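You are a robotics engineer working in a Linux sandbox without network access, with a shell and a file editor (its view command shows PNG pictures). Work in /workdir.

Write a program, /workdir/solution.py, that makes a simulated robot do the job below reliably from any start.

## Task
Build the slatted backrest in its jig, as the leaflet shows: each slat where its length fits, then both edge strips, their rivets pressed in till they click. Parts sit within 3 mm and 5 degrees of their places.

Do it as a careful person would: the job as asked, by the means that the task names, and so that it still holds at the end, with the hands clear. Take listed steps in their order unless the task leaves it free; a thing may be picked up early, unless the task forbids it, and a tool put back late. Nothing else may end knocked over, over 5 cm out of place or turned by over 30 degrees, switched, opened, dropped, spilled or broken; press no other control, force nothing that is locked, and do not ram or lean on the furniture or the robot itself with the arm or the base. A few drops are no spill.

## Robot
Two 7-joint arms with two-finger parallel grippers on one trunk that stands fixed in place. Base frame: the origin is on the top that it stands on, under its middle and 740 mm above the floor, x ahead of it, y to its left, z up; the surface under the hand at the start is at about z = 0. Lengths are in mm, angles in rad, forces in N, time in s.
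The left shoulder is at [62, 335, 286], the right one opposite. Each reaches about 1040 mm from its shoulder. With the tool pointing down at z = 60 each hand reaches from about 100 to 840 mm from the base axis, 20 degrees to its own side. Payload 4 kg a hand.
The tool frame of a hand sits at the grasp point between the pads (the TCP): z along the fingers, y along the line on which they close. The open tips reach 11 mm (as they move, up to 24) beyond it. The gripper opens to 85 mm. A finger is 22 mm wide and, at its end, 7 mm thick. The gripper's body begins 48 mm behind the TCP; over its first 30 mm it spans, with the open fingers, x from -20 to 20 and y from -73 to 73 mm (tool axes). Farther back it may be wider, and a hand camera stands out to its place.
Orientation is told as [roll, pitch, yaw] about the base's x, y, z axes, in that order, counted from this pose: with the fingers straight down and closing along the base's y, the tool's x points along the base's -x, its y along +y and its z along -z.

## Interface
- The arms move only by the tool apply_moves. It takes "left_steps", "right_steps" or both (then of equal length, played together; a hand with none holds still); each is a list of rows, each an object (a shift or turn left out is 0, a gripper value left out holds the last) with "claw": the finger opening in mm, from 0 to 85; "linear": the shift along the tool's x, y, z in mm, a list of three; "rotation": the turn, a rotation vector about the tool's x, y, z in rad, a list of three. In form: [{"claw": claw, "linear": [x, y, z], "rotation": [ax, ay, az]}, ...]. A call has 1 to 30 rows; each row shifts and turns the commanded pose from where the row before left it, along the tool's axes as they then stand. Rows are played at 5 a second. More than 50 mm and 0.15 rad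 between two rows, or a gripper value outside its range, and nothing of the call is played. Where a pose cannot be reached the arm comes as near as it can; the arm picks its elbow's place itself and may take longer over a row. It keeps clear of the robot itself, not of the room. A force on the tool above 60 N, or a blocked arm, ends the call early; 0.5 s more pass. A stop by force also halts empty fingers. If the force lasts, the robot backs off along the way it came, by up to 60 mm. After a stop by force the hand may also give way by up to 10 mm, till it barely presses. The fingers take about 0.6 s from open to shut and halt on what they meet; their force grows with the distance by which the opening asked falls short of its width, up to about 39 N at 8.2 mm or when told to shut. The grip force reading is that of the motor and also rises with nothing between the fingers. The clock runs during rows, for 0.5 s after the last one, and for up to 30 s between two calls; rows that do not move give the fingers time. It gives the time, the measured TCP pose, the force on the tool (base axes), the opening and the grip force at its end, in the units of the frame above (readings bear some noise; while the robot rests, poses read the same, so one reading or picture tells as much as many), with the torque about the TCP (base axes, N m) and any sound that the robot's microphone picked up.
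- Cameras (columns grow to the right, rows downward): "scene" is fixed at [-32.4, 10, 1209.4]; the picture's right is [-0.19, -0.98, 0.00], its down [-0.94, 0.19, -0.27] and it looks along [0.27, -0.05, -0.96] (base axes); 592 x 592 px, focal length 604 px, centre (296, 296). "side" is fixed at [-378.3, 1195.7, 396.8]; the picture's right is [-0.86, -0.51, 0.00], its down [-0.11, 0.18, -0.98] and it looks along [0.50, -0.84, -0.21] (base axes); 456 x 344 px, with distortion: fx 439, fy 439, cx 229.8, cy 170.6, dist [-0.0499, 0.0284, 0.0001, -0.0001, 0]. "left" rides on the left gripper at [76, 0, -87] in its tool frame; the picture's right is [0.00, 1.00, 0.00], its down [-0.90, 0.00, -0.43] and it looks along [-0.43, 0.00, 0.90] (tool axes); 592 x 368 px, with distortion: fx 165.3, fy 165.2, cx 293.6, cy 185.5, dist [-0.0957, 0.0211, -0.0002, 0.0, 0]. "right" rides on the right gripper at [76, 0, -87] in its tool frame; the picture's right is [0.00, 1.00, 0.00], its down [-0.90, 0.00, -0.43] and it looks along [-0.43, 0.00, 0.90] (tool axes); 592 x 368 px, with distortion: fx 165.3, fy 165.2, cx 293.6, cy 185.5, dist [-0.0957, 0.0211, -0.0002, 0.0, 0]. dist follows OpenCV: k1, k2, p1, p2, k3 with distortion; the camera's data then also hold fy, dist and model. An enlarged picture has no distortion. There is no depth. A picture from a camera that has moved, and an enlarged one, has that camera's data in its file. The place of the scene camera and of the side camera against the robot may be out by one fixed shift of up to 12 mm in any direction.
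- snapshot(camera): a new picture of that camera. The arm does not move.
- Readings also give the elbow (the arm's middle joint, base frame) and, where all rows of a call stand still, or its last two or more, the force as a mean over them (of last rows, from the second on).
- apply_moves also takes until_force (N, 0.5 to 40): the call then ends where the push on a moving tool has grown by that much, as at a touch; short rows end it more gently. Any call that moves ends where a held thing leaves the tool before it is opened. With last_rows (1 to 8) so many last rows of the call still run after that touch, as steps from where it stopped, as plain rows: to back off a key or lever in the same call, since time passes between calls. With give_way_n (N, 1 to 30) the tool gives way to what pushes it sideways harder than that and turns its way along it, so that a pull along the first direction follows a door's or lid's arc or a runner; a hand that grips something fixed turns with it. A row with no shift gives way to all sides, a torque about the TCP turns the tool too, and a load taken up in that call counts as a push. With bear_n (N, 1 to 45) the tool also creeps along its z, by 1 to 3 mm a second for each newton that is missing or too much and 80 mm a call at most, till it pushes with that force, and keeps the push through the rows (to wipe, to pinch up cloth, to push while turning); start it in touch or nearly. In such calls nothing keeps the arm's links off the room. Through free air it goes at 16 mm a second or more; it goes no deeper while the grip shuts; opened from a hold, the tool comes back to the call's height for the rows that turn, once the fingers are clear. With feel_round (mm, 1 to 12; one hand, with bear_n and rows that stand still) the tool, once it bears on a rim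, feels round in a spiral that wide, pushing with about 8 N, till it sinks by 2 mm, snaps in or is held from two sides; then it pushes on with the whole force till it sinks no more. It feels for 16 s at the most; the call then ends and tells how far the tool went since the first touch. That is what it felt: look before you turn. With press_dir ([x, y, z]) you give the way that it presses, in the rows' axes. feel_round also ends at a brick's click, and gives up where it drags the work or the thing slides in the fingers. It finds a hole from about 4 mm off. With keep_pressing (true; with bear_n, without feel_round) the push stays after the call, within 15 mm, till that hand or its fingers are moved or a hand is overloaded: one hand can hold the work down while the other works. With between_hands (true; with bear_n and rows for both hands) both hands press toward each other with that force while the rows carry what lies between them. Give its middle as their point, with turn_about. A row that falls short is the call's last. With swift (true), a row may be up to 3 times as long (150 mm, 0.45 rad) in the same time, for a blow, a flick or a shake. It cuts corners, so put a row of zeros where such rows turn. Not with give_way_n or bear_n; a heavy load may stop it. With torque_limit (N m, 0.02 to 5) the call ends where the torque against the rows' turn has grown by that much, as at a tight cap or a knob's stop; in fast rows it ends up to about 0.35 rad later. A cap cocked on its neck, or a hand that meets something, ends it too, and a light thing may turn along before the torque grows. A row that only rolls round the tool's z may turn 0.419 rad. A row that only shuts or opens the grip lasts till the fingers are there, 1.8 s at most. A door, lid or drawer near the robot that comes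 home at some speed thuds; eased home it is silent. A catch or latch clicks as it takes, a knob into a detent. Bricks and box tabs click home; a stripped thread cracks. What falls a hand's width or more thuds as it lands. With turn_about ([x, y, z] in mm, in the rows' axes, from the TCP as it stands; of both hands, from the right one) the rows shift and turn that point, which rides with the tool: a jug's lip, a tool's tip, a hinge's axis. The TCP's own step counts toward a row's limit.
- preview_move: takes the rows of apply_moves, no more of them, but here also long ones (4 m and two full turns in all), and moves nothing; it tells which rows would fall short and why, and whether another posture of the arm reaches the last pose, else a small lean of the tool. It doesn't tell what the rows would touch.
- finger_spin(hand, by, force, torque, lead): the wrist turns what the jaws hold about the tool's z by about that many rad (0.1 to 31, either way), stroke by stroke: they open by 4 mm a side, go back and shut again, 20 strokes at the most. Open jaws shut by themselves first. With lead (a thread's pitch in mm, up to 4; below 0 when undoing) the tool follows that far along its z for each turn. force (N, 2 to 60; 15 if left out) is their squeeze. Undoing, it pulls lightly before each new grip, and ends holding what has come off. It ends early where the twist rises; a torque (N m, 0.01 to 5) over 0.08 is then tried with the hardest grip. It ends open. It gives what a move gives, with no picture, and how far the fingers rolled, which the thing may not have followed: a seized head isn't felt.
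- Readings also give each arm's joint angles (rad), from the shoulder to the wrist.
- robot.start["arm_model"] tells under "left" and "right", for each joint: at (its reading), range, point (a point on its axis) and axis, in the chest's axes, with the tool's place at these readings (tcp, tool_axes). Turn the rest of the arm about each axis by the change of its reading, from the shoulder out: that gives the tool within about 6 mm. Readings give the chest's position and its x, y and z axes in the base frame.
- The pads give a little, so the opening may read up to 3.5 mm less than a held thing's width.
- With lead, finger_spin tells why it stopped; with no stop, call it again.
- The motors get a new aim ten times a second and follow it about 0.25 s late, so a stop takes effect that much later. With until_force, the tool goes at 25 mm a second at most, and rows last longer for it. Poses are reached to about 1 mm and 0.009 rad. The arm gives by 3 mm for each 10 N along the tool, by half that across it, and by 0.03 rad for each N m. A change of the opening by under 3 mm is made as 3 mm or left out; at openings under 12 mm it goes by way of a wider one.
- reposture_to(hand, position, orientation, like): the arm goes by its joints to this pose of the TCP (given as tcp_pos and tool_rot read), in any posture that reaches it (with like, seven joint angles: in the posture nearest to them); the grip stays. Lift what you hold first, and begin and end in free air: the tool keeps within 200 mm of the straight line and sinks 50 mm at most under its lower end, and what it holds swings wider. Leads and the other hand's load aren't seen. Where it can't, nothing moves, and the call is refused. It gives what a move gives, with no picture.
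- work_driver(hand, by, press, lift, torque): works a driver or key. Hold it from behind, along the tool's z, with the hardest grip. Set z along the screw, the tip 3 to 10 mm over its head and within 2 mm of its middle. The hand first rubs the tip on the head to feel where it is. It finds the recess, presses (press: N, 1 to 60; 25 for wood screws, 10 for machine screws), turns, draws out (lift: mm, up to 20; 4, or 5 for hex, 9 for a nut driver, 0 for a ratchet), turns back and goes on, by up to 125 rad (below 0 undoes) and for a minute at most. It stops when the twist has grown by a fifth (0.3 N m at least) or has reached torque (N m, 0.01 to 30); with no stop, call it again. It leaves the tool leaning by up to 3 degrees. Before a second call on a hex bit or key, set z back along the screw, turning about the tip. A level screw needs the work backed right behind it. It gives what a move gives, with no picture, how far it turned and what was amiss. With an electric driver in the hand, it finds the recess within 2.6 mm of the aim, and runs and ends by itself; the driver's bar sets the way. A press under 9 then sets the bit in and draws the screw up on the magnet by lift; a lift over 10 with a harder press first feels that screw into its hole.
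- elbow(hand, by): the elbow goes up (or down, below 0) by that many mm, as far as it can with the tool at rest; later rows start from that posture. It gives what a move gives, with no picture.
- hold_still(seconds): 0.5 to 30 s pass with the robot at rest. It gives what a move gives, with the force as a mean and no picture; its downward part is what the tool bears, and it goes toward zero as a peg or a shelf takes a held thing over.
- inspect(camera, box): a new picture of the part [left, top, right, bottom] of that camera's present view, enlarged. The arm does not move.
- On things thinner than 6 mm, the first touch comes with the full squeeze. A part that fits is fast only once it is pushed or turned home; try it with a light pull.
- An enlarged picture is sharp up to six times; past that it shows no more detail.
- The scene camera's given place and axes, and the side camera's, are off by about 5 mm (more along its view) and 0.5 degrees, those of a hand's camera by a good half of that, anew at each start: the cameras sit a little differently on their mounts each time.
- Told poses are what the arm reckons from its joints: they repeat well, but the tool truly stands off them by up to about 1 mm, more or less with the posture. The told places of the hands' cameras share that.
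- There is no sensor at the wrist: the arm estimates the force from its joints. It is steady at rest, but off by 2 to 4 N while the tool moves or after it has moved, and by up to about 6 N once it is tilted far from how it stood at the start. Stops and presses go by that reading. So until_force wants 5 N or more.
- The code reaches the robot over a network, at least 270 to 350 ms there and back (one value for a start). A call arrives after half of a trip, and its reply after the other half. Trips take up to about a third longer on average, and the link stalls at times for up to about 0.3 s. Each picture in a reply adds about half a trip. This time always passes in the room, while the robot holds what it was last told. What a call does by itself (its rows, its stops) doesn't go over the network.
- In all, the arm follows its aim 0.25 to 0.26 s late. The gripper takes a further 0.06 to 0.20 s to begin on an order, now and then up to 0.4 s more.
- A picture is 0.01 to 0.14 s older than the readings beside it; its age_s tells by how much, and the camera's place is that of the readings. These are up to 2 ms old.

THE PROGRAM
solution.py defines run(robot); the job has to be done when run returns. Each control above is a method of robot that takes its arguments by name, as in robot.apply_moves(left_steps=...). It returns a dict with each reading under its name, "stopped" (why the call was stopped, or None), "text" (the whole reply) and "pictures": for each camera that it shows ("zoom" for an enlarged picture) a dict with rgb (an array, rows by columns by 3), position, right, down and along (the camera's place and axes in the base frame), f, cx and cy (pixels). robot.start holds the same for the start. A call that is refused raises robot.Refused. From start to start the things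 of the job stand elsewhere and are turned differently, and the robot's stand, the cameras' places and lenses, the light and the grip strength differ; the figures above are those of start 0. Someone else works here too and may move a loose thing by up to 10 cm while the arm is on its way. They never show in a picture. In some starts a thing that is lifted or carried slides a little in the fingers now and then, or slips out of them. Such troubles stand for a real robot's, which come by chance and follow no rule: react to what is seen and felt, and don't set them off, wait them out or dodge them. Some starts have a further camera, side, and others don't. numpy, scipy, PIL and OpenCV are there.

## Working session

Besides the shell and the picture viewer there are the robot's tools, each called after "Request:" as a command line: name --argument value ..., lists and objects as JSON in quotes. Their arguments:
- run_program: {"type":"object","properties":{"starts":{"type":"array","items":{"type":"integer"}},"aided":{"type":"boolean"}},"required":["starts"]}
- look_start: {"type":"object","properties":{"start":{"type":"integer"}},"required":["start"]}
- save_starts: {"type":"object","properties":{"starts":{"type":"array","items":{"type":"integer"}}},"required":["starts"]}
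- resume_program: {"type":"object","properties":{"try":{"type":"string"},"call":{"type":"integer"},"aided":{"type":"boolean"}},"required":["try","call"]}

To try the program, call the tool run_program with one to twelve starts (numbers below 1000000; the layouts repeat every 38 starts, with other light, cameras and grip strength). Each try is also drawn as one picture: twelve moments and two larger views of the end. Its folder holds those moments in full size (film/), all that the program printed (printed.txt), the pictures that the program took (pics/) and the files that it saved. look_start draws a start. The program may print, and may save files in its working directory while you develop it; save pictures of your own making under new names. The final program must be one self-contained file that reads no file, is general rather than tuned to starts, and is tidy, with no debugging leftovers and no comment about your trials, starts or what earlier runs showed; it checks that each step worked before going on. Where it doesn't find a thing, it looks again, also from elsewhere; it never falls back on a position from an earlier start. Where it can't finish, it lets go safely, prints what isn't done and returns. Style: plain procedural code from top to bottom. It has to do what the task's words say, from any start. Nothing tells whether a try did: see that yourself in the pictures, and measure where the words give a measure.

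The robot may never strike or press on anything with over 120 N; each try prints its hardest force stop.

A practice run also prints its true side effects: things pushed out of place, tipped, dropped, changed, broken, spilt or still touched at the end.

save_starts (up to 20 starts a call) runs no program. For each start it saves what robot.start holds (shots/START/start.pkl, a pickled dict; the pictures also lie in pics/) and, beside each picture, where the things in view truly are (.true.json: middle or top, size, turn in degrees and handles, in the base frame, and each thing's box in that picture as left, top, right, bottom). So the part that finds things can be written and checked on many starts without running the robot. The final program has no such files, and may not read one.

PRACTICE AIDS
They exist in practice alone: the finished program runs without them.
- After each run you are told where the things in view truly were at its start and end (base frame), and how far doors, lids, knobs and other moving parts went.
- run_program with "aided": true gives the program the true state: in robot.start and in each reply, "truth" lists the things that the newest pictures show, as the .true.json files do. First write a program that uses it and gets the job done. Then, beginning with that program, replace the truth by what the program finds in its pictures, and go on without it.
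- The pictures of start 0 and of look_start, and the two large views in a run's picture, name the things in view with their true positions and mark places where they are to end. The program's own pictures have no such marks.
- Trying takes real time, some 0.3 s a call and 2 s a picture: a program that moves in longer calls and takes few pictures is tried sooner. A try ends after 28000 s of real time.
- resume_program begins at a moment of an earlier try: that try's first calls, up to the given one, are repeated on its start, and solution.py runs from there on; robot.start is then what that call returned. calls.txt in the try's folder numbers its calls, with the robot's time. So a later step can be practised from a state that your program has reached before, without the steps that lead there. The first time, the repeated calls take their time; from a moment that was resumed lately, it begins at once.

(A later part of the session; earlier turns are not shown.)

```bash
cd /workdir && cat src/d_find.py
```

```text
# ---------------------------------------------------------------------------------- looking round

def cheapest(options, judge):
    """The option with the least sum of its own cost and the judge's; the judge's None rules it out."""
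    best, least = None, np.inf
    for option in sorted(options, key=lambda option: option.cost):
        if option.cost >= least:
            break
        extra = judge(option, least - option.cost)
        if extra is not None and option.cost + extra < least:
            best = option
            best.total = least = option.cost + extra
    return best


def look(points, height, hands=HANDS, wish=lambda tool, eye: 0.0, showing=None):
    """Take a camera above some points and photograph them, or others. wish gives each pose a further cost."""
    points = np.atleast_2d(points)
    centre = points.mean(0)
    slants = [np.zeros(3)] + [size * towards(k * np.pi / 4) for size in (0.22, 0.45, 0.7) for k in range(8)]
    options = []
    for heading, lean in itertools.product(np.arange(16) * np.pi / 8, (0, 0.3, -0.3, 0.6, -0.6)):
        upright = tool_pose((0, 0, 0), heading, lean)
        for slant in slants:
            eye = centre + height * (UP + slant)
            x, y, z = ((points - eye) @ upright[:3, :3]).T
            if (x > -0.45 * z).all() and (x < 0.3 * z).all() and (abs(y) < 1.2 * z).all():
                tool = moved(upright, eye - upright[:3, :3] @ CAMERA_AT)
                cost = 3 * norm(slant) + 0.5 * abs(lean) + wish(tool, eye)
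                options += [SimpleNamespace(cost=cost, hand=hand, tool=tool) for hand in hands]
    heights = travel_map()

    def judge(option, allowed):
        arm, joints = job.arm[option.hand], posture(option.hand, option.tool)
        if joints is None:
            return None
        cost = strain(joints) + 0.3 * abs(joints - arm.joints).max() + setbacks_at(option.hand, option.tool)
        cloud = moving_cloud(option.hand, arm.opening, None)
        if cost < allowed and headroom(apply(option.tool, cloud), heights) > 3:
            return None if hover_over(option.hand, option.tool, cloud, heights) is None else cost
        return None

    for _ in range(3):
        view = cheapest(options, judge)
        if view is None:
            break
        try:
            travel(view.hand, view.tool)
            return photograph(view.hand, points if showing is None else showing)
        except Setback:
            job.setbacks.append(view)
    raise Setback("no camera gets a view there")


def setbacks_at(hand, tool):
    """A cost for poses like those at which something went wrong before."""
    return sum(2.5 for old in job.setbacks if old.hand == hand and norm(old.tool[:3, 3] - tool[:3, 3]) < 30
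               and norm(old.tool[:3, :3] - tool[:3, :3]) < 0.5)


def look_twice(points, height, showing=None):
    """Two pictures of some points from directions that differ enough to tell heights."""
    first = look(points, height, job.calibrated, showing=showing)
    before = first.told[:3, 3]
    second = look(points, height, [first.hand], lambda tool, eye: 30 * max(0, 0.42 - norm(eye - before) / height), showing)
    return [first, second]


def from_above(picture, image, z):
    """An image laid on a 4 mm grid of the map, as if all that it shows lay at the height z."""
    xs, ys = np.meshgrid(*(start + np.arange(0, size, 4) for start, size in zip(MAP_ORIGIN, MAP_SIZE)))
    return sample((image * picture.open).astype(np.float32), project(picture, np.dstack([xs, ys, np.full(xs.shape, z)])))


def map_room(pictures):
    """Mark as obstacles all places where neither table nor a known part has been seen."""
    for picture in pictures:
        seen = (from_above(picture, picture.colours["table"], 0) > 0.6).astype(np.uint8)
        job.table |= cv2.morphologyEx(seen, cv2.MORPH_OPEN, disc(2))
    job.table |= (part_heights(10)[::4, ::4] > 0).astype(np.uint8)
    labels, _ = ndimage.label(cv2.morphologyEx(job.table, cv2.MORPH_CLOSE, disc(4)))
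    sizes = np.bincount(labels.ravel())
    free = (labels > 0) & (sizes[labels] > 0.15 * sizes[1:].max())
    inside = [np.argwhere(free)[:, ::-1]] + [(place[:2] + ring(150, 16)[:, :2] - MAP_ORIGIN) / 4 for place in job.stands]
    inside = np.vstack(inside)
    inside = fill(np.zeros_like(job.table), np.vstack([inside, inside * [0, 1]])) > 0
    # Obstacles may lean back a little from their foot, as a leaflet on its stand does.
    depth = np.cumsum(~free, 1)
    depth -= np.maximum.accumulate(depth * free, 1)
    room = np.where(inside, np.where(free, TABLE, np.minimum(20 + 16 * depth, TALL)), WALL).astype(np.float32)
    for place, radius in POSTS:
        fill(room, (ring(radius, 16)[:, :2] + place - MAP_ORIGIN) / 4, TALL)
    job.room, job.room_for_links = (cv2.resize(cv2.dilate(room, disc(margin / 4)), MAP_SIZE, interpolation=cv2.INTER_NEAREST)
                                    for margin in (8, LINK_RADIUS + 4))


def scan_table(x, height):
    """Pictures of the table in bands across the robot's reach, taken from about the line at x."""
    ys = MAP_ORIGIN[1] + np.flatnonzero((job.room[:, 400:900] < 0).any(1))
    low, high = np.clip((-900, 700) if job.frame is None else job.frame[1, 3] + np.array([-520, 440]),
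                        ys.min() + 110, ys.max() - 110)
    pictures = []
    for y in np.linspace(low, high, 2 + int((high - low) / 195)):
        try:
            pictures.append(look([[x - 350, y, 0], [x + 350, y, 0]], height, [HANDS[int(y > 0)]]))
        except Setback:
            continue
        map_room(pictures[-1:])
    return pictures


# ------------------------------------------------------------------------ the frame and the cameras

def find_frame(pictures):
    """Search the pictures for the grey trapezoid with the jig's wood inside it."""
    seen = np.maximum(sum(from_above(picture, 1, FRAME_HEIGHT) for picture in pictures), 1)
    grey = sum(from_above(p, p.colours["dark"] + p.colours["slat"], FRAME_HEIGHT) for p in pictures) / seen
    wood = sum(from_above(p, p.colours["wood"], FRAME_HEIGHT) for p in pictures) / seen
    matches = []
    for heading in np.radians(np.arange(0, 360, 3)):
        outer, inner, middle = (fill(np.zeros((121, 121), np.float32),
                                     60 + apply(pose(heading=heading), frame_outline(inset, 0))[:, :2] / 4)
                                for inset in (2, 24, 45))
        score = cv2.filter2D(grey, -1, (outer - inner) / (outer - inner).sum()) + cv2.filter2D(wood, -1, middle / middle.sum())
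        _, best, _, place = cv2.minMaxLoc(score)
        matches.append((best, heading, place))
    score, heading, place = max(matches)
    guess = pose([*(MAP_ORIGIN + 4 * np.array(place)), FRAME_HEIGHT], heading)
    nearest = min(pictures, key=lambda picture: norm(picture.told[:3, 3] - guess[:3, 3]))
    return locate([nearest], FRAME, guess, (6, 6, 3, 1e-3, 1e-3, 0.03), 10).pose if score > 1.4 else None


def calibrate(hand):
    """Measure how a hand's camera sits on its mount, from its pads and three views of the frame."""
    set_fingers(hand, 30)
    points = apply(job.frame, ring(25, 4))
    azimuth = heading_of(job.frame[:3, 3] - SHOULDER[hand])
    pictures = []
    for spin in sorted((-1.9, 0, 1.9), key=lambda spin: spin * np.sign(job.arm[hand].joints[6]), reverse=True):
        pictures.append(look(points, 250, [hand], lambda tool, eye: 2 * abs(wrap(heading_of(tool[:3, 0]) - azimuth + spin)),
                             apply(job.frame, frame_outline(0, 0))))
    close_up = photograph(hand, apply(job.arm[hand].tool, pad_shape(30).edges[:, :3]), 15)
    job.mount[hand], job.frame = fit_mount(pictures, close_up)
    job.calibrated.append(hand)


def fit_mount(pictures, close_up):
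    """The camera's true pose against its told one, and the frame's pose. Each view may be a little off."""
    level = pose([*job.frame[:2, 3], FRAME_HEIGHT + TABLE / 2], heading_of(job.frame[:3, 0]))

    def frame_at(changes):
        return level @ pose(changes[6:9], changes[9])

    def view(k):
        return lambda changes: (inv(moved(pictures[k].told, changes[10 + 3 * k:13 + 3 * k]) @ nudge(changes))
                                @ frame_at(changes))

    sights = [(picture, FRAME, picture.open, view(k)) for k, picture in enumerate(pictures)]
    spread = [5, 5, 9] + [0.007] * 3 + [8, 8, 0.3, 0.02] + [0.3] * 9 + [0.04]
    changes, _, hits = fit_outlines(sights, spread, (16, 14, 12, 10, 8, 6, 4, 3, 2, 1.5, 1, 0.6))
    if hits.mean() < 0.55:
        raise Setback("the frame's outline does not fit the pictures")
    sights.append((close_up, pad_shape(close_up.opening), np.ones_like(close_up.open),
                   lambda changes: inv(close_up.told @ nudge(changes)) @ close_up.tool @ np.diag([1, 1 + changes[-1], 1, 1])))
    changes, _, _ = fit_outlines(sights, spread, (2.5, 2, 1.5, 1, 0.6, 0.6), changes)
    return nudge(changes), frame_at(changes)


# --------------------------------------------------------------------------------- the loose parts

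def patches(picture, colour, z, known):
    """The whole patches of a colour that are no known thing, each as points at the height z."""
    mask = (picture.colours[colour] > 0.5) & uncovered(picture, known)
    scale = picture.f / (picture.told[2, 3] - z)
    if colour == "dark":
        mask &= 1 - silhouette(picture, FRAME.rails, job.frame, 1 + 2 * scale)
        mask = cv2.morphologyEx(mask, cv2.MORPH_CLOSE, disc(max(1, scale)))
    labels, _ = ndimage.label(cv2.morphologyEx(mask, cv2.MORPH_OPEN, disc(max(1, (2.4 if colour == "dark" else 1) * scale))))
    cut = set(labels[cv2.erode(picture.open, disc(2)) == 0])
    found = []
    for label in set(np.flatnonzero(np.bincount(labels.ravel()) > 35 * scale ** 2)) - cut - {0}:
        points = ground_points(picture, np.argwhere(labels == label)[:, ::-1], z)
        centre, sides, angle = cv2.minAreaRect(points[:, :2].astype(np.float32))
        if job.room[cells(np.array(centre))] < WALL:
            found.append(SimpleNamespace(points=points, centre=np.r_[centre, z], length=max(sides), width=min(sides),
                                         heading=np.radians(angle + 90 * (sides[1] > sides[0]))))
    return found


def resting(shape, where, heights):
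    """A shape's pose raised or lowered till it stands on the map."""
    return moved(where, (TABLE / -2 - headroom(apply(where, shape.points), heights)) * UP)


def on_table(shape, where):
    return moved(where, (0.3 - apply(where, shape.points)[:, 2].min()) * UP)


def bar_guesses(patch, shape, heights):
    """The ways a bar may lie under a patch: upright first, then on either side or upside down."""
    rolls = (0, np.pi / 2, -np.pi / 2, np.pi) if shape.colour == "slat" else (0, np.pi / 2)
    guesses = []
    for roll in rolls:
        where = pose(patch.centre, patch.heading, 0, roll) @ pose((0, 0, -shape.height / 2))
        guesses.append(resting(shape, where, heights))
        end_heights = [heights[cells(apply(where, [side * 0.45 * shape.length, 0, 0]))] for side in (-1, 1)]
        if abs(end_heights[0] - end_heights[1]) > 4:
            pitch = np.arcsin(np.clip((end_heights[0] - end_heights[1]) / (0.9 * shape.length), -0.5, 0.5))
            where = pose(patch.centre, patch.heading, pitch, roll) @ pose((0, 0, -shape.height / 2))
            guesses.append(resting(shape, where, heights))
    return guesses


def slat_of_length(length):
    return SLATS[np.argmin(abs(SLAT_LENGTHS - length))]


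def is_sure(fit):
    return fit.share > 0.72 and fit.ends > 0.6


def fit_bar(pictures, shape, guesses):
    """The best fit of a bar among the guesses; for a slat this also settles which one it is."""
    fits = []
    for guess in guesses:
        give = 0.05 if shape.colour == "slat" else 1e-6
        fit = locate(pictures, shape, guess, (6, 4, 4, 0.05, 0.05, 0.05, give), 10, job.placed)
        if shape.colour == "slat":
            length = shape.length * fit.stretch
            fit = locate(pictures, slat_of_length(length), fit.pose, (1, 1, 1, 0.02, 0.01, 0.01), 1.5, job.placed)
        fits.append(fit)
        if is_sure(fit):
            break
    fit = max(fits, key=lambda fit: fit.share + 0.3 * fit.ends)
    heading, pitch, roll = Rotation.from_matrix(fit.pose[:3, :3]).as_euler("ZYX")
    if abs(pitch) < 0.03 and abs(np.sin(2 * roll)) < 0.25 and apply(fit.pose, fit.shape.points)[:, 2].min() < 5:
        fit.pose = on_table(fit.shape, pose(fit.pose[:3, 3], heading, 0, round(2 * roll / np.pi) * np.pi / 2))
    return fit


def nearest_pictures(pictures, point):
    """The two pictures that show a point most nearly from above."""
    showing = [p for p in pictures if sample(p.open, project(p, point)[None, None], False)[0, 0]]
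    showing = [picture for picture in showing if picture.hand in job.calibrated] or showing
    return sorted(showing, key=lambda picture: norm(picture.told[:2, 3] - point[:2]))[:2]


def find_parts(pictures):
    """Add the loose parts that the pictures show to the known ones, in place of their older selves."""
    older, job.loose = job.loose, []
    heights, found = part_heights(0), []

    def is_new(point, colour, things):
        spines = [middle_of(thing) + np.linspace(-0.3, 0.3, 15)[:, None] * thing.shape.length * thing.pose[:3, 0]
                  for thing in things if thing.shape.colour == colour]
        return all(norm((spine - point)[:, :2], axis=1).min() > 13 for spine in spines)

    for colour, z in (("slat", 15), ("strip", 8)):
        seen = [(norm(p.told[:2, 3] - patch.centre[:2]), patch) for p in pictures for patch in patches(p, colour, z, job.placed)]
        for _, patch in sorted(seen, key=lambda pair: pair[0]):
            if 190 < patch.length < 340 and 6 < patch.width < 50 and is_new(patch.centre, colour, found):
                shape = slat_of_length(patch.length) if colour == "slat" else STRIP
                fit = fit_bar(nearest_pictures(pictures, patch.centre), shape, bar_guesses(patch, shape, heights))
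                if fit.share > 0.5 and is_new(middle_of(fit), colour, found):
                    found.append(fit)
    bars = found + job.placed
    seen = [(norm(p.told[:2, 3] - patch.centre[:2]), patch) for p in pictures for patch in rivet_patches(p, bars)]
    for _, patch in sorted(seen, key=lambda pair: pair[0]):
        if is_new(patch.centre, "dark", found) and job.room[cells(patch.centre)] < TALL:
            guess = resting(RIVET, pose(patch.centre - 5 * towards(patch.heading), patch.heading), heights)
            found.append(SimpleNamespace(shape=RIVET, pose=guess, share=0.5 * patch.surround, ends=0.0))
    job.loose = found + [thing for thing in older if is_new(middle_of(thing), thing.shape.colour, found)
                         and not (thing.shape.colour == "slat" and any(new.shape is thing.shape for new in found))]


def middle_of(thing):
    return apply(thing.pose, (thing.shape.points.min(0) + thing.shape.points.max(0)) / 2)


def rivet_patches(picture, known):
    """Dark patches of a rivet's size. Those with table or wood all round are the likeliest."""
    found = [patch for patch in patches(picture, "dark", 8, known) if 7 < patch.length < 38 and 5 < patch.width < 27]
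    for patch in found:
        around = project(picture, patch.centre + ring(22, 24))[None]
        patch.surround = sample(picture.colours["table"] + picture.colours["wood"], around).mean()
    return found


def forget(thing):
    job.loose = [other for other in job.loose if other is not thing]


def rivet_guesses(picture, near):
    """The poses at which a rivet's outline runs best along the steps from dark to light round a point."""
    scale = picture.f / norm(picture.told[:3, 3] - near)
    light = cv2.GaussianBlur(np.log(picture.rgb.mean(2) + 4), (0, 0), 0.5 * scale)
    slopes = np.dstack(np.gradient(light)[::-1]) * scale
    slopes = (slopes / (norm(slopes, axis=2, keepdims=True) + 0.06)).astype(np.float32)
    shifts = scale * np.stack(np.meshgrid(*[np.arange(-12, 12.1, 0.5)] * 2), -1).reshape(-1, 1, 2)
    matches = []
    for heading, pitch in [*itertools.product(np.radians(np.arange(0, 360, 10)), (0.3, -0.05, -0.35)), (0, -np.pi / 2)]:
        where = pose(near, heading, pitch) @ pose((-3.5, 0, 0))
        _, places, normals, _ = visible_edges(picture, RIVET, view_of(picture) @ where, picture.open)
        if len(places) > 20:
            scores = (sample(slopes, places + shifts) * normals).sum((1, 2)) / (len(places) + 25)
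            shift = ground_points(picture, project(picture, near) + shifts[scores.argmax()], near[2])[0] - near
            matches.append((scores.max(), moved(where, shift)))
    return [where for _, where in sorted(matches, key=lambda match: -match[0])[:6]]


def fit_rivet(pictures, near, heights):
    """The pose of a rivet that lies near a point, on the table or on whatever else is there."""
    eye = inv(view_of(pictures[0]))[:3, 3]
    fits = []
    for guess in rivet_guesses(pictures[0], near):
        lowest = apply(guess, RIVET.points)[:, 2].min()
        for level in np.unique(np.round(heights[cells(guess[:3, 3] + ring(4, 6))])):
            ray = guess[:3, 3] - eye
            where = moved(guess, ray * (level - TABLE / 2 - lowest) / ray[2])
            fits.append(locate(pictures, RIVET, where, (1.5, 1.5, 1.5, 1e-6, 0.15, 0.15), 2.0))
    fit = max(fits, key=lambda fit: fit.share, default=SimpleNamespace(pose=pose(near), share=0))
    if apply(fit.pose, RIVET.points)[:, 2].min() < 3.5:
        height = on_table(RIVET, fit.pose)[2, 3]
        fit.pose[:3, 3] = ground_points(pictures[0], project(pictures[0], fit.pose[:3, 3]), height)[0]
    return fit


def examine(thing):
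    """Measure from close by how a part lies, and which slat it is."""
    forget(thing)
    near = middle_of(thing)
    others, job.loose = job.loose, [other for other in job.loose if other.shape is not RIVET]
    heights, job.loose = part_heights(0), others
    if thing.shape is RIVET:
        fit = fit_rivet(look_twice(near + ring(22, 4), 190), near, heights)
        sure = fit.share > 0.7
    else:
        points = apply(thing.pose, thing.shape.points)
        pictures = look_twice(points, 260, (points[::8, None] + ring(25, 4)).reshape(-1, 3))
        patch = SimpleNamespace(centre=near, heading=heading_of(thing.pose[:3, 0]))
        fit = fit_bar(pictures, thing.shape, [thing.pose] + bar_guesses(patch, thing.shape, heights))
        sure = fit.share > 0.6 and fit.ends > 0.4
    if not sure:
        job.missed_at = near if thing.share > 0.25 or thing.shape is not RIVET else None
        job.blanks += [near] * (thing.shape is RIVET)
        raise Setback("the part does not lie where it was seen")
    job.loose = [other for other in job.loose if norm(middle_of(other) - middle_of(fit)) > 10] + [fit]
    return fit


def survey(x=330, height=427):
    """Scan the whole table and list the loose parts anew."""
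    pictures = scan_table(x, height)
    job.loose = []
    find_parts(pictures)
    map_room([])


def search(shape):
    """The loose parts that may be of a shape. If none is known, look where one was missed, then everywhere."""
    def candidates():
        return [thing for thing in job.loose
                if (thing.shape is shape or thing.shape.colour == shape.colour and not is_sure(thing))
                and all(norm(middle_of(thing) - blank) > 15 for blank in job.blanks)]

    if job.missed_at is not None:
        near, job.missed_at = job.missed_at * [1, 1, 0], None
        with contextlib.suppress(Setback):
            find_parts(look_twice(near + ring(30, 4), 400, ring(130 + shape.points[:, 0].max(), 8) + near))
    for x, height in ((330, 427), (220, 380), (440, 427)):
        if not candidates():
            survey(x, height)
        if not candidates():
            job.blanks = []
    if not candidates():
        raise Setback("the part is nowhere to be seen")
    return candidates()
```

```bash
cd /workdir && cat src/e_grips.py
```

```text
# ---------------------------------------------------------------------------------- choosing grips

def seating_grips(thing):
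    """Grips with which a part can go straight into its seat."""
    shape, grips = thing.shape, []
    if shape is RIVET:
        # The head sits at the finger tips, and the shank slants out of them toward the camera.
        axis = thing.pose[:3, 0]
        for slant, offset, spare in itertools.product(np.radians((24, 28, 32, 36, 40)), (0, 2, 4, 6), (11, 7, 4)):
            lean = np.arccos(np.clip(-axis[2], -1, 1)) - slant
            if lean < 1.1:
                tool = tool_pose(thing.pose[:3, 3], heading_of(axis), lean) @ pose((offset, 0, 2.5 - tip_reach(shape.width)))
                cost = 0.3 * ((11 + offset) * np.sin(slant) - 4) + 4 * max(0, lean - 0.95)
                grips.append(SimpleNamespace(cost=cost + 3 / spare, tool=tool, opening=shape.width + spare))
    elif thing.pose[2, 2] > 0.9:
        # Only the thin finger tips fit between the slats, and beside a strip they come down on the rim.
        for side, lean, offset, less, spare in itertools.product((0, np.pi), (0, 0.15, -0.15, 0.3, -0.3),
                                                                 (12, 25, 0, 40, -15), (0, 1.5), (13, 8, 5)):
            if shape is STRIP:
                top, bite = STRIP_THICK, 5.5 - 11 * abs(lean) - less
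            else:
                top = slat_top(shape.length, offset)
                bite = 6.5 - 8 * abs(lean - slat_top(shape.length, offset + 1) + top) - less
            if bite > 3.5:
                tips = thing.pose @ pose(heading=side) @ tool_pose((offset, 0, top - bite), 0, lean)
                cost = abs(offset - 12) / 20 + 5 * abs(lean) + less
                grips.append(SimpleNamespace(cost=cost + 3 / spare, tool=tips @ pose((0, 0, -tip_reach(shape.width))),
                                             opening=shape.width + spare))
    return grips


def shifting_grips(thing):
    """Grips with which a part can at least be lifted and laid down elsewhere."""
    shape, along = thing.shape, heading_of(thing.pose[:3, 0])
    if shape is RIVET:
        # Best across its head; between the jig and the holder the fingers can only close along the gap.
        turns = np.r_[np.arange(16) * np.pi / 8, np.arange(4) * np.pi / 2 + heading_of(job.frame[:3, 0]) - along]
        lying = abs(thing.pose[2, 0]) < 0.8
        holds = [(lying * (1.5 * abs(np.sin(turn)) + abs(np.sin(2 * turn))), shape.points, turn) for turn in turns]
        offsets = np.arange(-9, 9.1, 1.5)
    else:
        # A slat on its back is taken near an end, so that its arch can be tipped onto the table.
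        best = 0.33 * shape.length * (thing.pose[2, 2] < -0.5 and shape is not STRIP)
        holds = [(abs(abs(piece[:, 0].mean()) - best) / 20, piece, turn) for piece in shape.pieces[1::3] for turn in (0, np.pi)]
        offsets = (0, 5, -5)
    grips = []
    for cost, piece, turn in holds:
        points = apply(thing.pose, piece)
        across = points @ towards(along + turn + np.pi / 2)
        contact = (points[across < across.min() + 1.5].mean(0) + points[across > across.max() - 1.5].mean(0)) / 2
        width = np.ptp(across)
        for lean, bite in itertools.product((0, 0.3, -0.3, 0.55, -0.55), (5.5, 3.5, 2)):
            tool = tool_pose(contact, along + turn, lean) @ pose((0, 0, bite - tip_reach(width)))
            grips += [SimpleNamespace(cost=cost + abs(lean) + abs(offset) / 10 + 4 / bite + 3 / spare,
                                      tool=moved(tool, offset * tool[:3, 0]), opening=width + spare)
                      for offset in offsets for spare in (11, 7, 4)]
    return grips


def obstacles(skip=None):
    """Height maps for work close to things, each with the cost of being clear by no more than its margin."""
    return SimpleNamespace(near=[(cost, height_map(margin, skip)) for cost, margin in ((0, 4), (0.6, 2), (1.5, 1))],
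                           travel=travel_map())


def pose_cost(hand, tool, opening, load, maps):
    """The cost of lowering a hand into a pose from above, or None if that cannot be done."""
    points = apply(tool, hand_cloud(round(opening), 2))
    if headroom(points, maps.near[-1][1]) <= 1.2 or (joints := posture(hand, tool)) is None:
        return None
    if hover_over(hand, tool, moving_cloud(hand, opening, load), maps.travel) is None:
        return None
    tightness = next(cost for cost, heights in maps.near if headroom(points, heights) > 1.2)
    return tightness + strain(joints) + setbacks_at(hand, tool)


def best_seating(hand, load, seat, maps):
    """The best tool pose that has a held part over its seat; its goal is the part's pose in the frame."""
    options = []
    for turn in np.arange(24) * np.pi / 12 if seat.shape is RIVET else (0, np.pi):
        goal = pose(seat.local[:3, 3], turn) @ pose(-seat.local[:3, 3]) @ seat.local
        tool = job.frame @ moved(goal, (SHANK if seat.shape is RIVET else 14) * UP) @ inv(load.pose)
        # A rivet's tip shows best against the length of the strip.
        cost = 0.4 * (1 + np.sign(goal[0, 3]) * -np.cos(heading_of(job.frame[:3, :3].T @ tool[:3, 0]))) * (seat.shape is RIVET)
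        options.append(SimpleNamespace(cost=cost, hand=hand, tool=tool, goal=goal))
    return cheapest(options, lambda option, allowed: pose_cost(hand, option.tool, load.shape.width, load, maps))


def best_grip(thing, grips, maps, seat=None):
    """The best of some grips for either hand, or None. With a seat, the hand must get there as well."""
    def judge(grip, allowed):
        cost = pose_cost(grip.hand, grip.tool, grip.opening, None, maps)
        if cost is None or seat is None or cost >= allowed:
            return cost
        seating = best_seating(grip.hand, SimpleNamespace(shape=thing.shape, pose=inv(grip.tool) @ thing.pose), seat, maps)
        return None if seating is None else cost + seating.total

    return cheapest([SimpleNamespace(hand=hand, **vars(grip)) for grip in grips for hand in job.calibrated], judge)


# ----------------------------------------------------------------------------- taking and putting

def look_again(hand, thing):
    """Measure a part once more from right above it; gives the level move that it needs against its known pose."""
    if thing.shape is RIVET:
        picture = photograph(hand, thing.pose[:3, 3] + ring(25, 4))
        fit = locate([picture], RIVET, thing.pose, (1.5, 1.5, 1.5, 1e-6, 0.05, 0.05), 3)
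        # One picture hardly tells the distance, but the rivet's height is known.
        fit.pose[:3, 3] = ground_points(picture, project(picture, fit.pose[:3, 3]), thing.pose[2, 3])[0]
    else:
        pictures = [photograph(hand, bar_end(thing.shape, thing.pose, side)) for side in (-1, 1)]
        fit = locate(pictures, thing.shape, thing.pose, (2, 2, 0.7, 0.02, 0.005, 0.01), 4)
    if fit.share < 0.55 or (thing.shape is not RIVET and fit.ends < 0.3):
        raise Setback("the part does not lie where it was seen")
    turn = Rotation.from_matrix(fit.pose[:3, :3] @ thing.pose[:3, :3].T).as_rotvec()[2]
    return pose(fit.pose[:3, 3], turn) @ pose(-thing.pose[:3, 3])


def bar_end(shape, where, side):
    return apply(where, box(side * (shape.length / 2 + np.array([-35, 20])), (-24, 24), [0]))


def take(thing, grip):
    """Grip a part and lift it."""
    hand, arm = grip.hand, job.arm[grip.hand]
    job.attempt = grip
    lift_clear(hand)
    set_fingers(hand, grip.opening)
    travel(hand, hover_over(hand, grip.tool, moving_cloud(hand, grip.opening, None), travel_map()))
    job.missed_at = middle_of(thing)
    forget(thing)
    tool = look_again(hand, thing) @ grip.tool
    steer(hand, moved(tool, (arm.tool[2, 3] - tool[2, 3]) * UP))
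    if lower(hand, arm.tool[2, 3] - tool[2, 3]):
        if arm.tool[2, 3] > tool[2, 3] + 2.5:
            raise Setback("the fingers came down on something")
        rise(hand, 2)  # The tips reach further as the fingers close.
    note(job.robot.apply_moves(**{hand + "_steps": [{"claw": 0.0}]}))
    if arm.opening < 3.5 or arm.squeeze < 10:
        raise Setback("the fingers found nothing")
    arm.load = SimpleNamespace(shape=thing.shape, pose=inv(grip.tool) @ thing.pose, width=arm.opening)
    job.missed_at = None
    lift_clear(hand)


def release(hand, spare):
    """Open the fingers just enough, and give the part that they held with its pose in the room."""
    arm = job.arm[hand]
    part = SimpleNamespace(shape=arm.load.shape, pose=arm.tool @ arm.load.pose, share=1.0, ends=0.0)
    arm.load = None
    note(job.robot.apply_moves(**{hand + "_steps": [{"claw": float(arm.opening + spare)}, {}]}))
    return part


def attitudes(hand):
    """The best ways to hold the hand while it lays its part on the table, with the TCP over the origin."""
    arm, options = job.arm[hand], []
    cloud = hand_cloud(round(arm.opening + 5), 2)
    rolls = [0] if arm.load.shape is RIVET else np.arange(-1.3, 1.31, 0.1)
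    for lean, roll in itertools.product(np.arange(-0.6, 1.01, 0.05), rolls):
        tool = tool_pose((0, 0, 0), 0, lean, roll)
        part = tool @ arm.load.pose
        heights = apply(part, arm.load.shape.points)[:, 2]
        height = 0.6 - min(apply(tool, cloud)[:, 2].min(), heights.min() + 1)
        if arm.load.shape is RIVET:
            askew = 2 * abs(np.arcsin(np.clip(-part[2, 0], -1, 1)) - 0.15)
        else:
            askew = 3 * np.arccos(np.clip(abs(part[2, 2]) if arm.load.shape is STRIP else part[2, 2], -1, 1))
        cost = askew + 0.1 * (heights.mean() + height) + 0.2 * (heights.min() + height) + 0.3 * abs(lean)
        options.append(SimpleNamespace(cost=cost, tool=moved(tool, height * UP), part=moved(part, height * UP)))
    return sorted(options, key=lambda option: option.cost)[:3]


def set_down(hand):
    """Lay the part in the hand on a free spot, as well as can be for taking it again."""
    arm, maps = job.arm[hand], obstacles()
    spacious = np.maximum(part_heights(20), job.room_for_links)
    shape, ways, options = arm.load.shape, attitudes(hand), []
    for way, heading in itertools.product(ways, np.arange(12) * np.pi / 6):
        for spot in box(np.arange(60, 620, 35), SHOULDER[hand][1] + np.arange(-525, 526, 35), [0]):
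            cost = way.cost + norm(spot[:2] - job.frame[:2, 3]) / 150 + norm(spot[:2] - arm.tool[:2, 3]) / 600
            if spacious[cells(spot)] <= TABLE:
                options.append(SimpleNamespace(cost=cost, hand=hand, way=way, spot=spot, heading=heading))

    def judge(option, allowed):
        place = pose(option.spot, option.heading)
        option.tool, part = place @ option.way.tool, place @ option.way.part
        if spacious[cells(apply(part, shape.points))].max() > TABLE:
            return None
        cost = pose_cost(hand, option.tool, arm.opening + 5, arm.load, maps)
        for error in (-0.4, 0.4) if shape is RIVET else (0,):
            if cost is not None and cost < allowed:
                lying = SimpleNamespace(shape=shape, pose=pose([*part[:2, 3], HEAD_RADIUS * (shape is RIVET)],
                                                               heading_of(part[:3, 0]) + error))
                grip = best_grip(lying, [g for g in seating_grips(lying) if g.opening > shape.width + 10 and g.cost < 2.4], maps)
                cost += 4 if grip is None else grip.total - grip.cost
        return cost

    job.attempt = spot = cheapest(options, judge)
    if spot is None:
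        raise Setback("there is no free spot on the table")
    travel(hand, hover_over(hand, spot.tool, moving_cloud(hand, arm.opening, arm.load), maps.travel))
    lower(hand, arm.tool[2, 3] - spot.tool[2, 3])
    part = release(hand, 5)
    job.loose.append(part)
    rolled = abs(arm.aim[2, 1]) > 0.6
    if rolled:
        job.missed_at = middle_of(part)
    slide(hand, moved(arm.aim, -30 * unit(arm.aim[:3, 2] * [1, 1, 0.1 if rolled else 1])), 4)
    lift_clear(hand)
```

```bash
cd /workdir && cat src/f_seats.py src/z_run.py dev/hooks.py dev/build.py
```

```text
# -------------------------------------------------------------------------------- slats and strips

def list_seats():
    """The seats of the slats, the strips and the rivets, each with its part's pose in the frame."""
    def seat(name, shape, local):
        return SimpleNamespace(name=name, shape=shape, local=local, pose=job.frame @ local)

    slats = [seat(f"slat {k + 1}", SLATS[k], pose((POCKET_PITCH * (3 - k), 0, -POCKET_DEPTH), np.pi / 2)) for k in range(7)]
    strips = [seat(f"strip {k + 1}", STRIP, pose((first + second) / 2, heading_of(first - second)))
              for k, (first, second) in enumerate((HOLES[:2], HOLES[2:]))]
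    rivets = [seat(f"rivet {k + 1}", RIVET, pose(hole + (STRIP_THICK + HEAD_THICK / 2) * UP, 0, np.pi / 2))
              for k, hole in enumerate(HOLES)]
    return slats, strips, rivets


def sight_bar(hand, shape, guess, goal):
    """Measure a bar and the frame in close pictures of the bar's ends and of those of its goal."""
    pictures = [photograph(hand, np.vstack([bar_end(shape, where, side) for where in (guess, job.frame @ goal)]))
                for side in (-1, 1)]
    bar = locate(pictures, shape, guess, (2, 1, 1.5, 0.02, 0.02, 0.01), 3)
    if not is_sure(bar):
        wide = photograph(hand, apply(guess, shape.points))
        rough = locate([wide], shape, guess, (8, 4, 6, 0.1, 0.1, 0.05), 14)
        bar = max(bar, locate(pictures, shape, rough.pose, (2, 1, 1.5, 0.02, 0.02, 0.01), 3), key=lambda fit: fit.share)
    frame = locate(pictures, FRAME, job.frame, (1.5, 1.5, 0.5, 0.002, 0.002, 0.005), 4, job.placed + [bar])
    if bar.share < 0.5:
        raise Setback("the part is not seen where it should be")
    return bar.pose, frame.pose


def misfit(shape, where, goal):
    """How far a bar's ends lie from those of its goal, at the most: sideways or along, and in height."""
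    ends = box((-shape.length / 2, shape.length / 2), [0], [0])
    errors = apply(where, ends) - apply(goal, ends)
    return abs(errors[:, :2]).max(), abs(errors[:, 2]).max()


def line_up(hand, goal, height):
    """Steer the bar in the hand to some height straight above its goal; gives how far off it was."""
    arm = job.arm[hand]
    bar, frame = sight_bar(hand, arm.load.shape, arm.tool @ arm.load.pose, goal)
    arm.load.pose = inv(arm.tool) @ bar
    steer(hand, frame @ moved(goal, height * UP) @ inv(arm.load.pose))
    return misfit(arm.load.shape, inv(frame) @ bar, goal)[0]


def lay_bar(hand, seat, goal):
    """Lower the bar in the hand into its seat, let go of it and check how it lies."""
    arm, shape = job.arm[hand], seat.shape
    height = POCKET_DEPTH + 3 if shape is not STRIP else FRAME_RIM + 3
    line_up(hand, goal, arm.tool[2, 3] - (job.frame @ goal @ inv(arm.load.pose))[2, 3])
    lower(hand, (arm.tool @ arm.load.pose)[2, 3] - (job.frame @ goal)[2, 3] - height)
    for shift in [(0, 0, 0), *ring(0.9, 4)]:
        for _ in range(3):
            if line_up(hand, moved(goal, shift), height) < 0.6:
                break
        touch(hand, height + 5)
        bar, frame = sight_bar(hand, shape, arm.tool @ arm.load.pose, goal)
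        arm.load.pose = inv(arm.tool) @ bar
        aside, above = misfit(shape, inv(frame) @ bar, goal)
        if above < 2.5 and aside < (1.2 if shape is STRIP else 2):
            break
        rise(hand, height)
    else:
        raise Setback("the part does not go into its seat")
    part = release(hand, 4 if shape is STRIP else 2.5)
    job.loose.append(part)
    rise(hand, 15, 5)
    part.pose, frame = sight_bar(hand, shape, part.pose, goal)
    aside, above = misfit(shape, inv(frame) @ part.pose, goal)
    if above > 2 or aside > (1.4 if shape is STRIP else 2):
        raise Setback("the part does not lie in its seat")
    forget(part)


# ------------------------------------------------------------------------------------------ rivets

def sight_rivet(hand, seat):
    """Measure the rivet in the hand and its hole in one picture; gives the picture and the hole's middle."""
    arm = job.arm[hand]
    strip = min((thing for thing in job.placed if thing.shape is STRIP),
                key=lambda thing: norm(thing.pose[:3, 3] - seat.pose[:3, 3]))
    hole = apply(strip.pose, [np.sign(apply(inv(strip.pose), seat.pose[:3, 3])[0]) * STRIP_HOLE, 0, STRIP_THICK])
    guess = arm.tool @ arm.load.pose
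    picture = photograph(hand, np.vstack([apply(guess, RIVET.points), hole + ring(15, 8)]))
    picture.open |= silhouette(picture, RIVET.pieces[1:], guess, 12)
    fits = []
    for slant in (0, 0.25, -0.25, 0.5, -0.5):
        slid = arm.tool @ pose(arm.load.pose[:3, 3], 0, slant) @ pose(-arm.load.pose[:3, 3]) @ arm.load.pose
        fits.append(locate([picture], RIVET, slid, (1.5, 1.5, 1.5, 1e-6, 0.1, 0.1), 3))
        if fits[-1].share > 0.75:
            break
    rivet = max(fits, key=lambda fit: fit.share)
    if rivet.share < 0.5:
        raise Setback("the rivet does not sit in the fingers as it should")
    arm.load.pose = inv(arm.tool) @ rivet.pose
    seen = locate([picture], STRIP, strip.pose, (1.5, 1.5, 0.01, 0.002, 0.002, 0.005), 3, [rivet])
    return picture, apply(seen.pose @ inv(strip.pose), hole)


def insert_rivet(hand, seat):
    """Stand the rivet in the hand in its hole. A touch beside the hole shows where its tip truly is."""
    arm, tip = job.arm[hand], np.array([HEAD_THICK / 2 + SHANK, 0, 0])
    for height in (15, 6):
        _, hole = sight_rivet(hand, seat)
        rivet = arm.tool @ arm.load.pose
        beside = 7 * unit(arm.tool[:3, 1] * [1, 1, 0])
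        beside *= np.sign(beside @ (job.frame[:3, 3] - hole))
        upright = nudge(np.r_[0, 0, 0, np.cross(rivet[:3, 0], -UP)])
        steer(hand, pose(hole + beside + height * UP) @ upright @ pose(-apply(rivet, tip)) @ arm.tool)
    if not touch(hand, 12):
        raise Setback("the rivet's tip does not find the strip")
    surface = arm.tool[2, 3]
    for _ in range(4):
        picture, hole = sight_rivet(hand, seat)
        standing = ground_points(picture, project(picture, apply(arm.tool @ arm.load.pose, tip)), hole[2])[0]
        target = moved(arm.tool, hole - standing + 2.5 * UP)
        rise(hand, 2.5)
        steer(hand, target)
        touch(hand, 2.5 + 12)
        if surface - arm.tool[2, 3] > 4.5:
            break
    else:
        raise Setback("the rivet does not go into its hole")
    part = release(hand, 8)
    job.missed_at = part.pose[:3, 3]
    slide(hand, moved(arm.aim, 10 * UP - 15 * arm.aim[:3, 2]), 6)
    lift_clear(hand)
    picture = photograph(hand, seat.pose[:3, 3] + ring(25, 4))
    fit = locate([picture], RIVET, moved(seat.pose, hole - seat.pose[:3, 3] + 5.5 * UP), (3, 0.7, 0.7, 1e-6, 0.05, 0.05), 4)
    if fit.share < 0.5:
        raise Setback("the rivet does not stand in its hole")
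    job.missed_at = None


def press_rivet(seat):
    """Push a rivet that stands in its hole home with the shut finger tips, till it clicks."""
    top = seat.pose[:3, 3] + (HEAD_THICK / 2 + DOME) * UP
    options = [SimpleNamespace(cost=4 * abs(lean), hand=hand, tool=tool_pose(top, heading, lean) @ pose((0, 0, -tip_reach(0))))
               for hand in job.calibrated for heading in np.arange(16) * np.pi / 8 for lean in (0, 0.18, -0.18, 0.36, -0.36)]
    maps = obstacles(seat)
    job.attempt = push = cheapest(options, lambda option, allowed: pose_cost(option.hand, option.tool, 0, None, maps))
    if push is None:
        raise Setback("no hand reaches the rivet")
    hand, arm = push.hand, job.arm[push.hand]
    lift_clear(hand)
    set_fingers(hand, 0)
    travel(hand, hover_over(hand, push.tool, moving_cloud(hand, 0, None), maps.travel))
    clicks = job.clicks
    lower(hand, arm.tool[2, 3] - push.tool[2, 3] - 12)
    idle = note(job.robot.hold_still(seconds=0.5))[hand + "_contact_force"][2]
    touch(hand, 16)
    for _ in range(16):
        if job.clicks > clicks or arm.force[2] - idle > 49:
            break
        slide(hand, moved(arm.aim, -2.5 * UP), rest=1)
    slide(hand, moved(arm.aim, (arm.tool[2, 3] - arm.aim[2, 3] + 15) * UP), 6)
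    if job.clicks == clicks:
        raise Setback("the rivet did not click")
    seat.clicked = True
# ---------------------------------------------------------------------------------------- the job

def begin(robot):
    """Raise both hands, map the table, find the frame, calibrate the cameras and list the parts."""
    vars(job).update(robot=robot, arm={hand: SimpleNamespace(load=None) for hand in HANDS}, camera={}, table_tone={},
                     mount={hand: np.eye(4) for hand in HANDS}, calibrated=[], frame=None, loose=[], placed=[],
                     attempt=None, setbacks=[], missed_at=None, blanks=[], parking=False, clicks=0,
                     stands=list(SHOULDER.values()), table=np.zeros((MAP_SIZE[1] // 4, MAP_SIZE[0] // 4), np.uint8))
    note(robot.start)
    pictures = []
    for hand in HANDS:
        arm = job.arm[hand]
        arm.aim = arm.tool
        job.camera[hand] = inv(arm.tool) @ told_pose(robot.start["pictures"][hand])
        job.stands.append(arm.tool[:3, 3])
        rise(hand, max(0, 340 - arm.tool[2, 3]), 30)
        pictures.append(photograph(hand))
    map_room(pictures)
    job.frame = find_frame(pictures)
    pictures = []
    for x in (330, 440):
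        pictures += scan_table(x, 427)
        job.frame = find_frame(pictures)
        if job.frame is not None:
            break
    else:
        raise Setback("the frame is nowhere to be seen")
    find_parts(pictures)
    map_room([])
    for hand in HANDS[::-1] * 2:
        if hand not in job.calibrated and norm((job.frame[:3, 3] - SHOULDER[hand])[:2]) < 720:
            with contextlib.suppress(Setback):
                calibrate(hand)
    if not job.calibrated:
        raise Setback("no camera could be calibrated")
    job.loose = []
    find_parts(pictures)
    map_room([])


def fill_seat(seat):
    """Fetch a part for a seat. Put it in, or first lay it down where it can be gripped better."""
    thing = min(search(seat.shape), key=lambda thing: (thing.shape is not seat.shape, thing.share < 0.25,
                                                       norm(middle_of(thing) - seat.pose[:3, 3]) - 300 * thing.share))
    if not is_sure(thing) or (thing.shape is not RIVET and thing.pose[2, 2] < 0.99):
        thing = examine(thing)
    if thing.shape is not seat.shape:
        raise Setback("it is another slat")
    maps = obstacles(thing)
    grip = best_grip(thing, seating_grips(thing), maps, seat)
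    if grip is None or grip.total > 6:
        grip = best_grip(thing, shifting_grips(thing), maps)
        if grip is None:
            thing.ends = 0.0
            job.blanks.append(middle_of(thing))
            raise Setback("no hand gets a grip on the part")
        take(thing, grip)
        set_down(grip.hand)
        return
    take(thing, grip)
    hand, load = grip.hand, job.arm[grip.hand].load
    job.attempt = seating = best_seating(hand, load, seat, maps)
    travel(hand, hover_over(hand, seating.tool, moving_cloud(hand, job.arm[hand].opening, load), maps.travel))
    if seat.shape is RIVET:
        insert_rivet(hand, seat)
    else:
        lay_bar(hand, seat, seating.goal)
    job.placed.append(seat)


def recover():
    """After a setback: remember the pose that failed, lay down what is held and lift the hands."""
    for hand in HANDS * 2:
        if job.attempt is not None:
            job.setbacks.append(job.attempt)
            job.attempt = None
        with contextlib.suppress(Setback):
            lift_clear(hand)
            if job.arm[hand].load is not None:
                set_down(hand)


def work_through(seats, is_done, step):
    """Repeat a step on the first seat that is not done, with a limited number of tries for each."""
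    for seat in seats:
        for _ in range(18):
            if is_done(seat):
                break
            job.attempt = None
            try:
                step(seat)
            except Setback as setback:
                job.trouble = f"{seat.name}: {setback}"
                recover()
        if not is_done(seat):
            raise Setback(job.trouble)


def is_filled(seat):
    return any(thing is seat for thing in job.placed)


def run(robot):
    try:
        begin(robot)
        slats, strips, rivets = list_seats()
        work_through(slats + strips + rivets, is_filled, fill_seat)
        work_through(rivets, lambda seat: hasattr(seat, "clicked"), press_rivet)
        print("The backrest is built.")
    except Setback as setback:
        print("The backrest is not finished:", setback)
    for hand in HANDS:
        lift_clear(hand)
# ---- development hooks (not part of the final program)
import pickle as _pk, time as _time
np.set_printoptions(precision=2, suppress=True, linewidth=190)
_log = open('log.txt', 'a'); _n = [0]
def log(*a):
    print(*a, file=_log, flush=True)
def desc(T): return np.r_[T[:3, 3], np.degrees(Rotation.from_matrix(T[:3, :3]).as_euler('ZYX'))]
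_develop = develop
def develop(hand, shot, tool, opening):
    p = _develop(hand, shot, tool, opening); p.n = _n[0]; _n[0] += 1
    ok, jpg = cv2.imencode('.png', shot['rgb'][..., ::-1])
    _pk.dump(dict({k: v for k, v in shot.items() if k != 'rgb'}, png=jpg, hand=hand, tool=tool, opening=opening, mount=job.mount[hand],
                  tone=job.table_tone[hand], cal=hand in job.calibrated), open(f'p{p.n:03d}.pkl', 'wb'))
    return p
_note = note
def note(reply):
    _note(reply); job.now = reply.get('time_s', getattr(job, 'now', 0))
    extra = [l for l in reply.get('text', '').split('\n') if l and not l.startswith(('stops so far', 'left_', 'right_', 'chest', 'time', 'right joints', 'left joints', 'zoom'))]
    if extra and 'zoom' not in reply.get('pictures', {}): log('   reply', job.now, extra)
    return reply
def _wrap(name, after=None):
    f = globals()[name]
    def g(*a, **k):
        t = _time.process_time()
        try: r = f(*a, **k)
        except Setback as e:
            log('!!', name, 'Setback:', e, 'pic', _n[0], 't', job.now); raise
        if after: after(r, _time.process_time() - t, *a, **k)
        return r
    globals()[name] = g
def _name(sh): return 'rivet' if sh is RIVET else 'strip' if sh is STRIP else 'frame' if sh is FRAME else f'slat{[s is sh for s in SLATS].index(True)}'
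def _parts(r, t, *a, **k):
    for x in job.loose: log('  part', _name(x.shape), desc(x.pose), round(getattr(x, 'share', -1), 2), round(getattr(x, 'ends', -1), 2))
    _save()
def _save():
    cv2.imwrite('room.png', np.clip(np.maximum(height_map(0), 0)[::2, ::2] ** 0.5 * 12, 0, 255).astype(np.uint8))
    _pk.dump(dict(table=job.table, stands=job.stands, frame=job.frame, mount=job.mount, tone=job.table_tone, camera=job.camera, calibrated=job.calibrated,
                  loose=[(_name(x.shape), x.pose) for x in job.loose], placed=[(_name(x.shape), x.pose) for x in job.placed],
                  lens={h: {k: v for k, v in job.robot.start['pictures'][h].items()} for h in HANDS}), open(f'state{_n[0]:03d}.pkl', 'wb'))
_wrap('find_parts', _parts)
_wrap('find_frame', lambda r, t, *a: log('frame', None if r is None else desc(r), round(t, 1)))
_wrap('calibrate', lambda r, t, h: log('calibrated', h, desc(job.mount[h]), 'frame', desc(job.frame)))
_wrap('look', lambda r, t, *a, **k: log(' look', r.hand, 'pic', r.n, desc(r.tool), job.arm[r.hand].joints, 'cpu', round(t, 1), 't', job.now))
_wrap('plan', lambda r, t, h, *a: (r is None or len(r) > 1 or t > 1) and log('  plan', h, r and [desc(x[0]).round() for x in r], round(t, 1)))
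_wrap('travel')
def _fmt(o): return None if o is None else f"{o.hand} cost {o.cost:.1f}/{o.total:.1f} {desc(o.tool)} open {getattr(o,'opening',0):.0f}"
_locate = locate
def locate(pictures, shape, guess, spread, reach, hidden_by=()):
    r = _locate(pictures, shape, guess, spread, reach, hidden_by)
    _fits.append(([p.n for p in pictures], _name(shape), guess, r.pose, r.share, r.ends))
    if getattr(job, 'verbose', 0): log('    fit', _name(shape), 'pics', [p.n for p in pictures], desc(r.pose), 'moved', desc(inv(guess) @ r.pose), f'{r.share:.2f}/{r.ends:.2f}')
    return r
_fits = []
def _verbose(name, level):
    f = globals()[name]
    def g(*a, **k):
        old, job.verbose = getattr(job, 'verbose', 0), level
        try: return f(*a, **k)
        finally: job.verbose = old
    globals()[name] = g
for _f in ('look_again', 'sight_bar', 'sight_rivet', 'insert_rivet'): _verbose(_f, 1)
_wrap('examine', lambda r, t, x: log('examined', _name(r.shape), desc(r.pose), f'{r.share:.2f}/{r.ends:.2f}', 'cpu', round(t, 1)))
_wrap('take', lambda r, t, x, g: log('took', _name(x.shape), _fmt(g), 'width', job.arm[g.hand].opening, job.arm[g.hand].squeeze, 't', job.now))
_wrap('set_down', lambda r, t, h: log('set down', _fmt(job.attempt), desc(job.loose[-1].pose), 'cpu', round(t, 1), 't', job.now))
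_wrap('misfit', lambda r, t, sh, a, b: log('   misfit', np.array(r), desc(inv(b) @ a)))
_wrap('touch', lambda r, t, h, d: log('   touch', r, job.arm[h].tool[:3, 3], job.arm[h].force))
_wrap('press_rivet', lambda r, t, s: log('pressed', s.name, _fmt(job.attempt), 't', job.now))
_fill = fill_seat
def fill_seat(seat):
    log('==', seat.name, 'pic', _n[0], 'call', _calls[0], 't', job.now); _snap()
    try: _fill(seat)
    except Setback as e:
        log('!!!!', seat.name, e, 'pic', _n[0], 't', job.now); _events.append(f'{seat.name}: {e}'); raise
_events = []; _calls = [0]
def _snap():
    _save(); _pk.dump(_fits, open('fits.pkl', 'wb'))
    d = {k: v for k, v in vars(job).items() if k not in ('robot', 'room', 'room_for_links', 'attempt', 'loose', 'placed', 'setbacks')}
    d.update(loose=[dict(vars(x), shape=_name(x.shape)) for x in job.loose], placed=[x.name for x in job.placed],
             setbacks=[SimpleNamespace(hand=x.hand, tool=x.tool) for x in job.setbacks], lens=job.robot.start['pictures'], n=_n[0])
    _pk.dump(d, open(f'job{_calls[0]:04d}.pkl', 'wb'))
class _Count:
    def __init__(s, r): s.__dict__['r'] = r
    def __getattr__(s, k):
        v = getattr(s.r, k)
        if k in ('start', 'Refused'): return v
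        def g(*a, **kw):
            _calls[0] += 1
            try: return v(*a, **kw)
            except s.r.Refused as e: log('   refused', k, str(e)[:200]); raise
        return g
_run = run
def run(robot):
    t = _time.time()
    try: _run(_Count(robot))
    finally:
        _snap(); print('events', _events, 'clicks', job.clicks, round(_time.time() - t), 's real', round(_time.process_time()), 'cpu')
import sys,glob
parts=sorted(glob.glob('/workdir/src/?_*.py'))
text='\n\n'.join(open(f).read() for f in parts)
for f in sys.argv[1:]: text+='\n\n'+open(f'/workdir/dev/{f}.py').read()
compile(text,'solution.py','exec'); open('/workdir/solution.py','w').write(text); print(len(text.split('\n')),'lines')
```

```bash
cd /workdir && python dev/build.py hooks && ls && ls dev
```

```text
1757 lines
dev
pics
runs
shots
solution.py
src
start0
view
build.py
col.py
core0.py
ed.py
f.py
geo1.pkl
geo1.py
geo2.py
geo3.py
hooks.py
kin0.py
layout.py
lib0.py
lib1.py
mont.py
off.py
t1.py
t2.py
t3.py
t4.py
truth.py
v.py
vis0.py
x1.py
x2.py
x3.py
```

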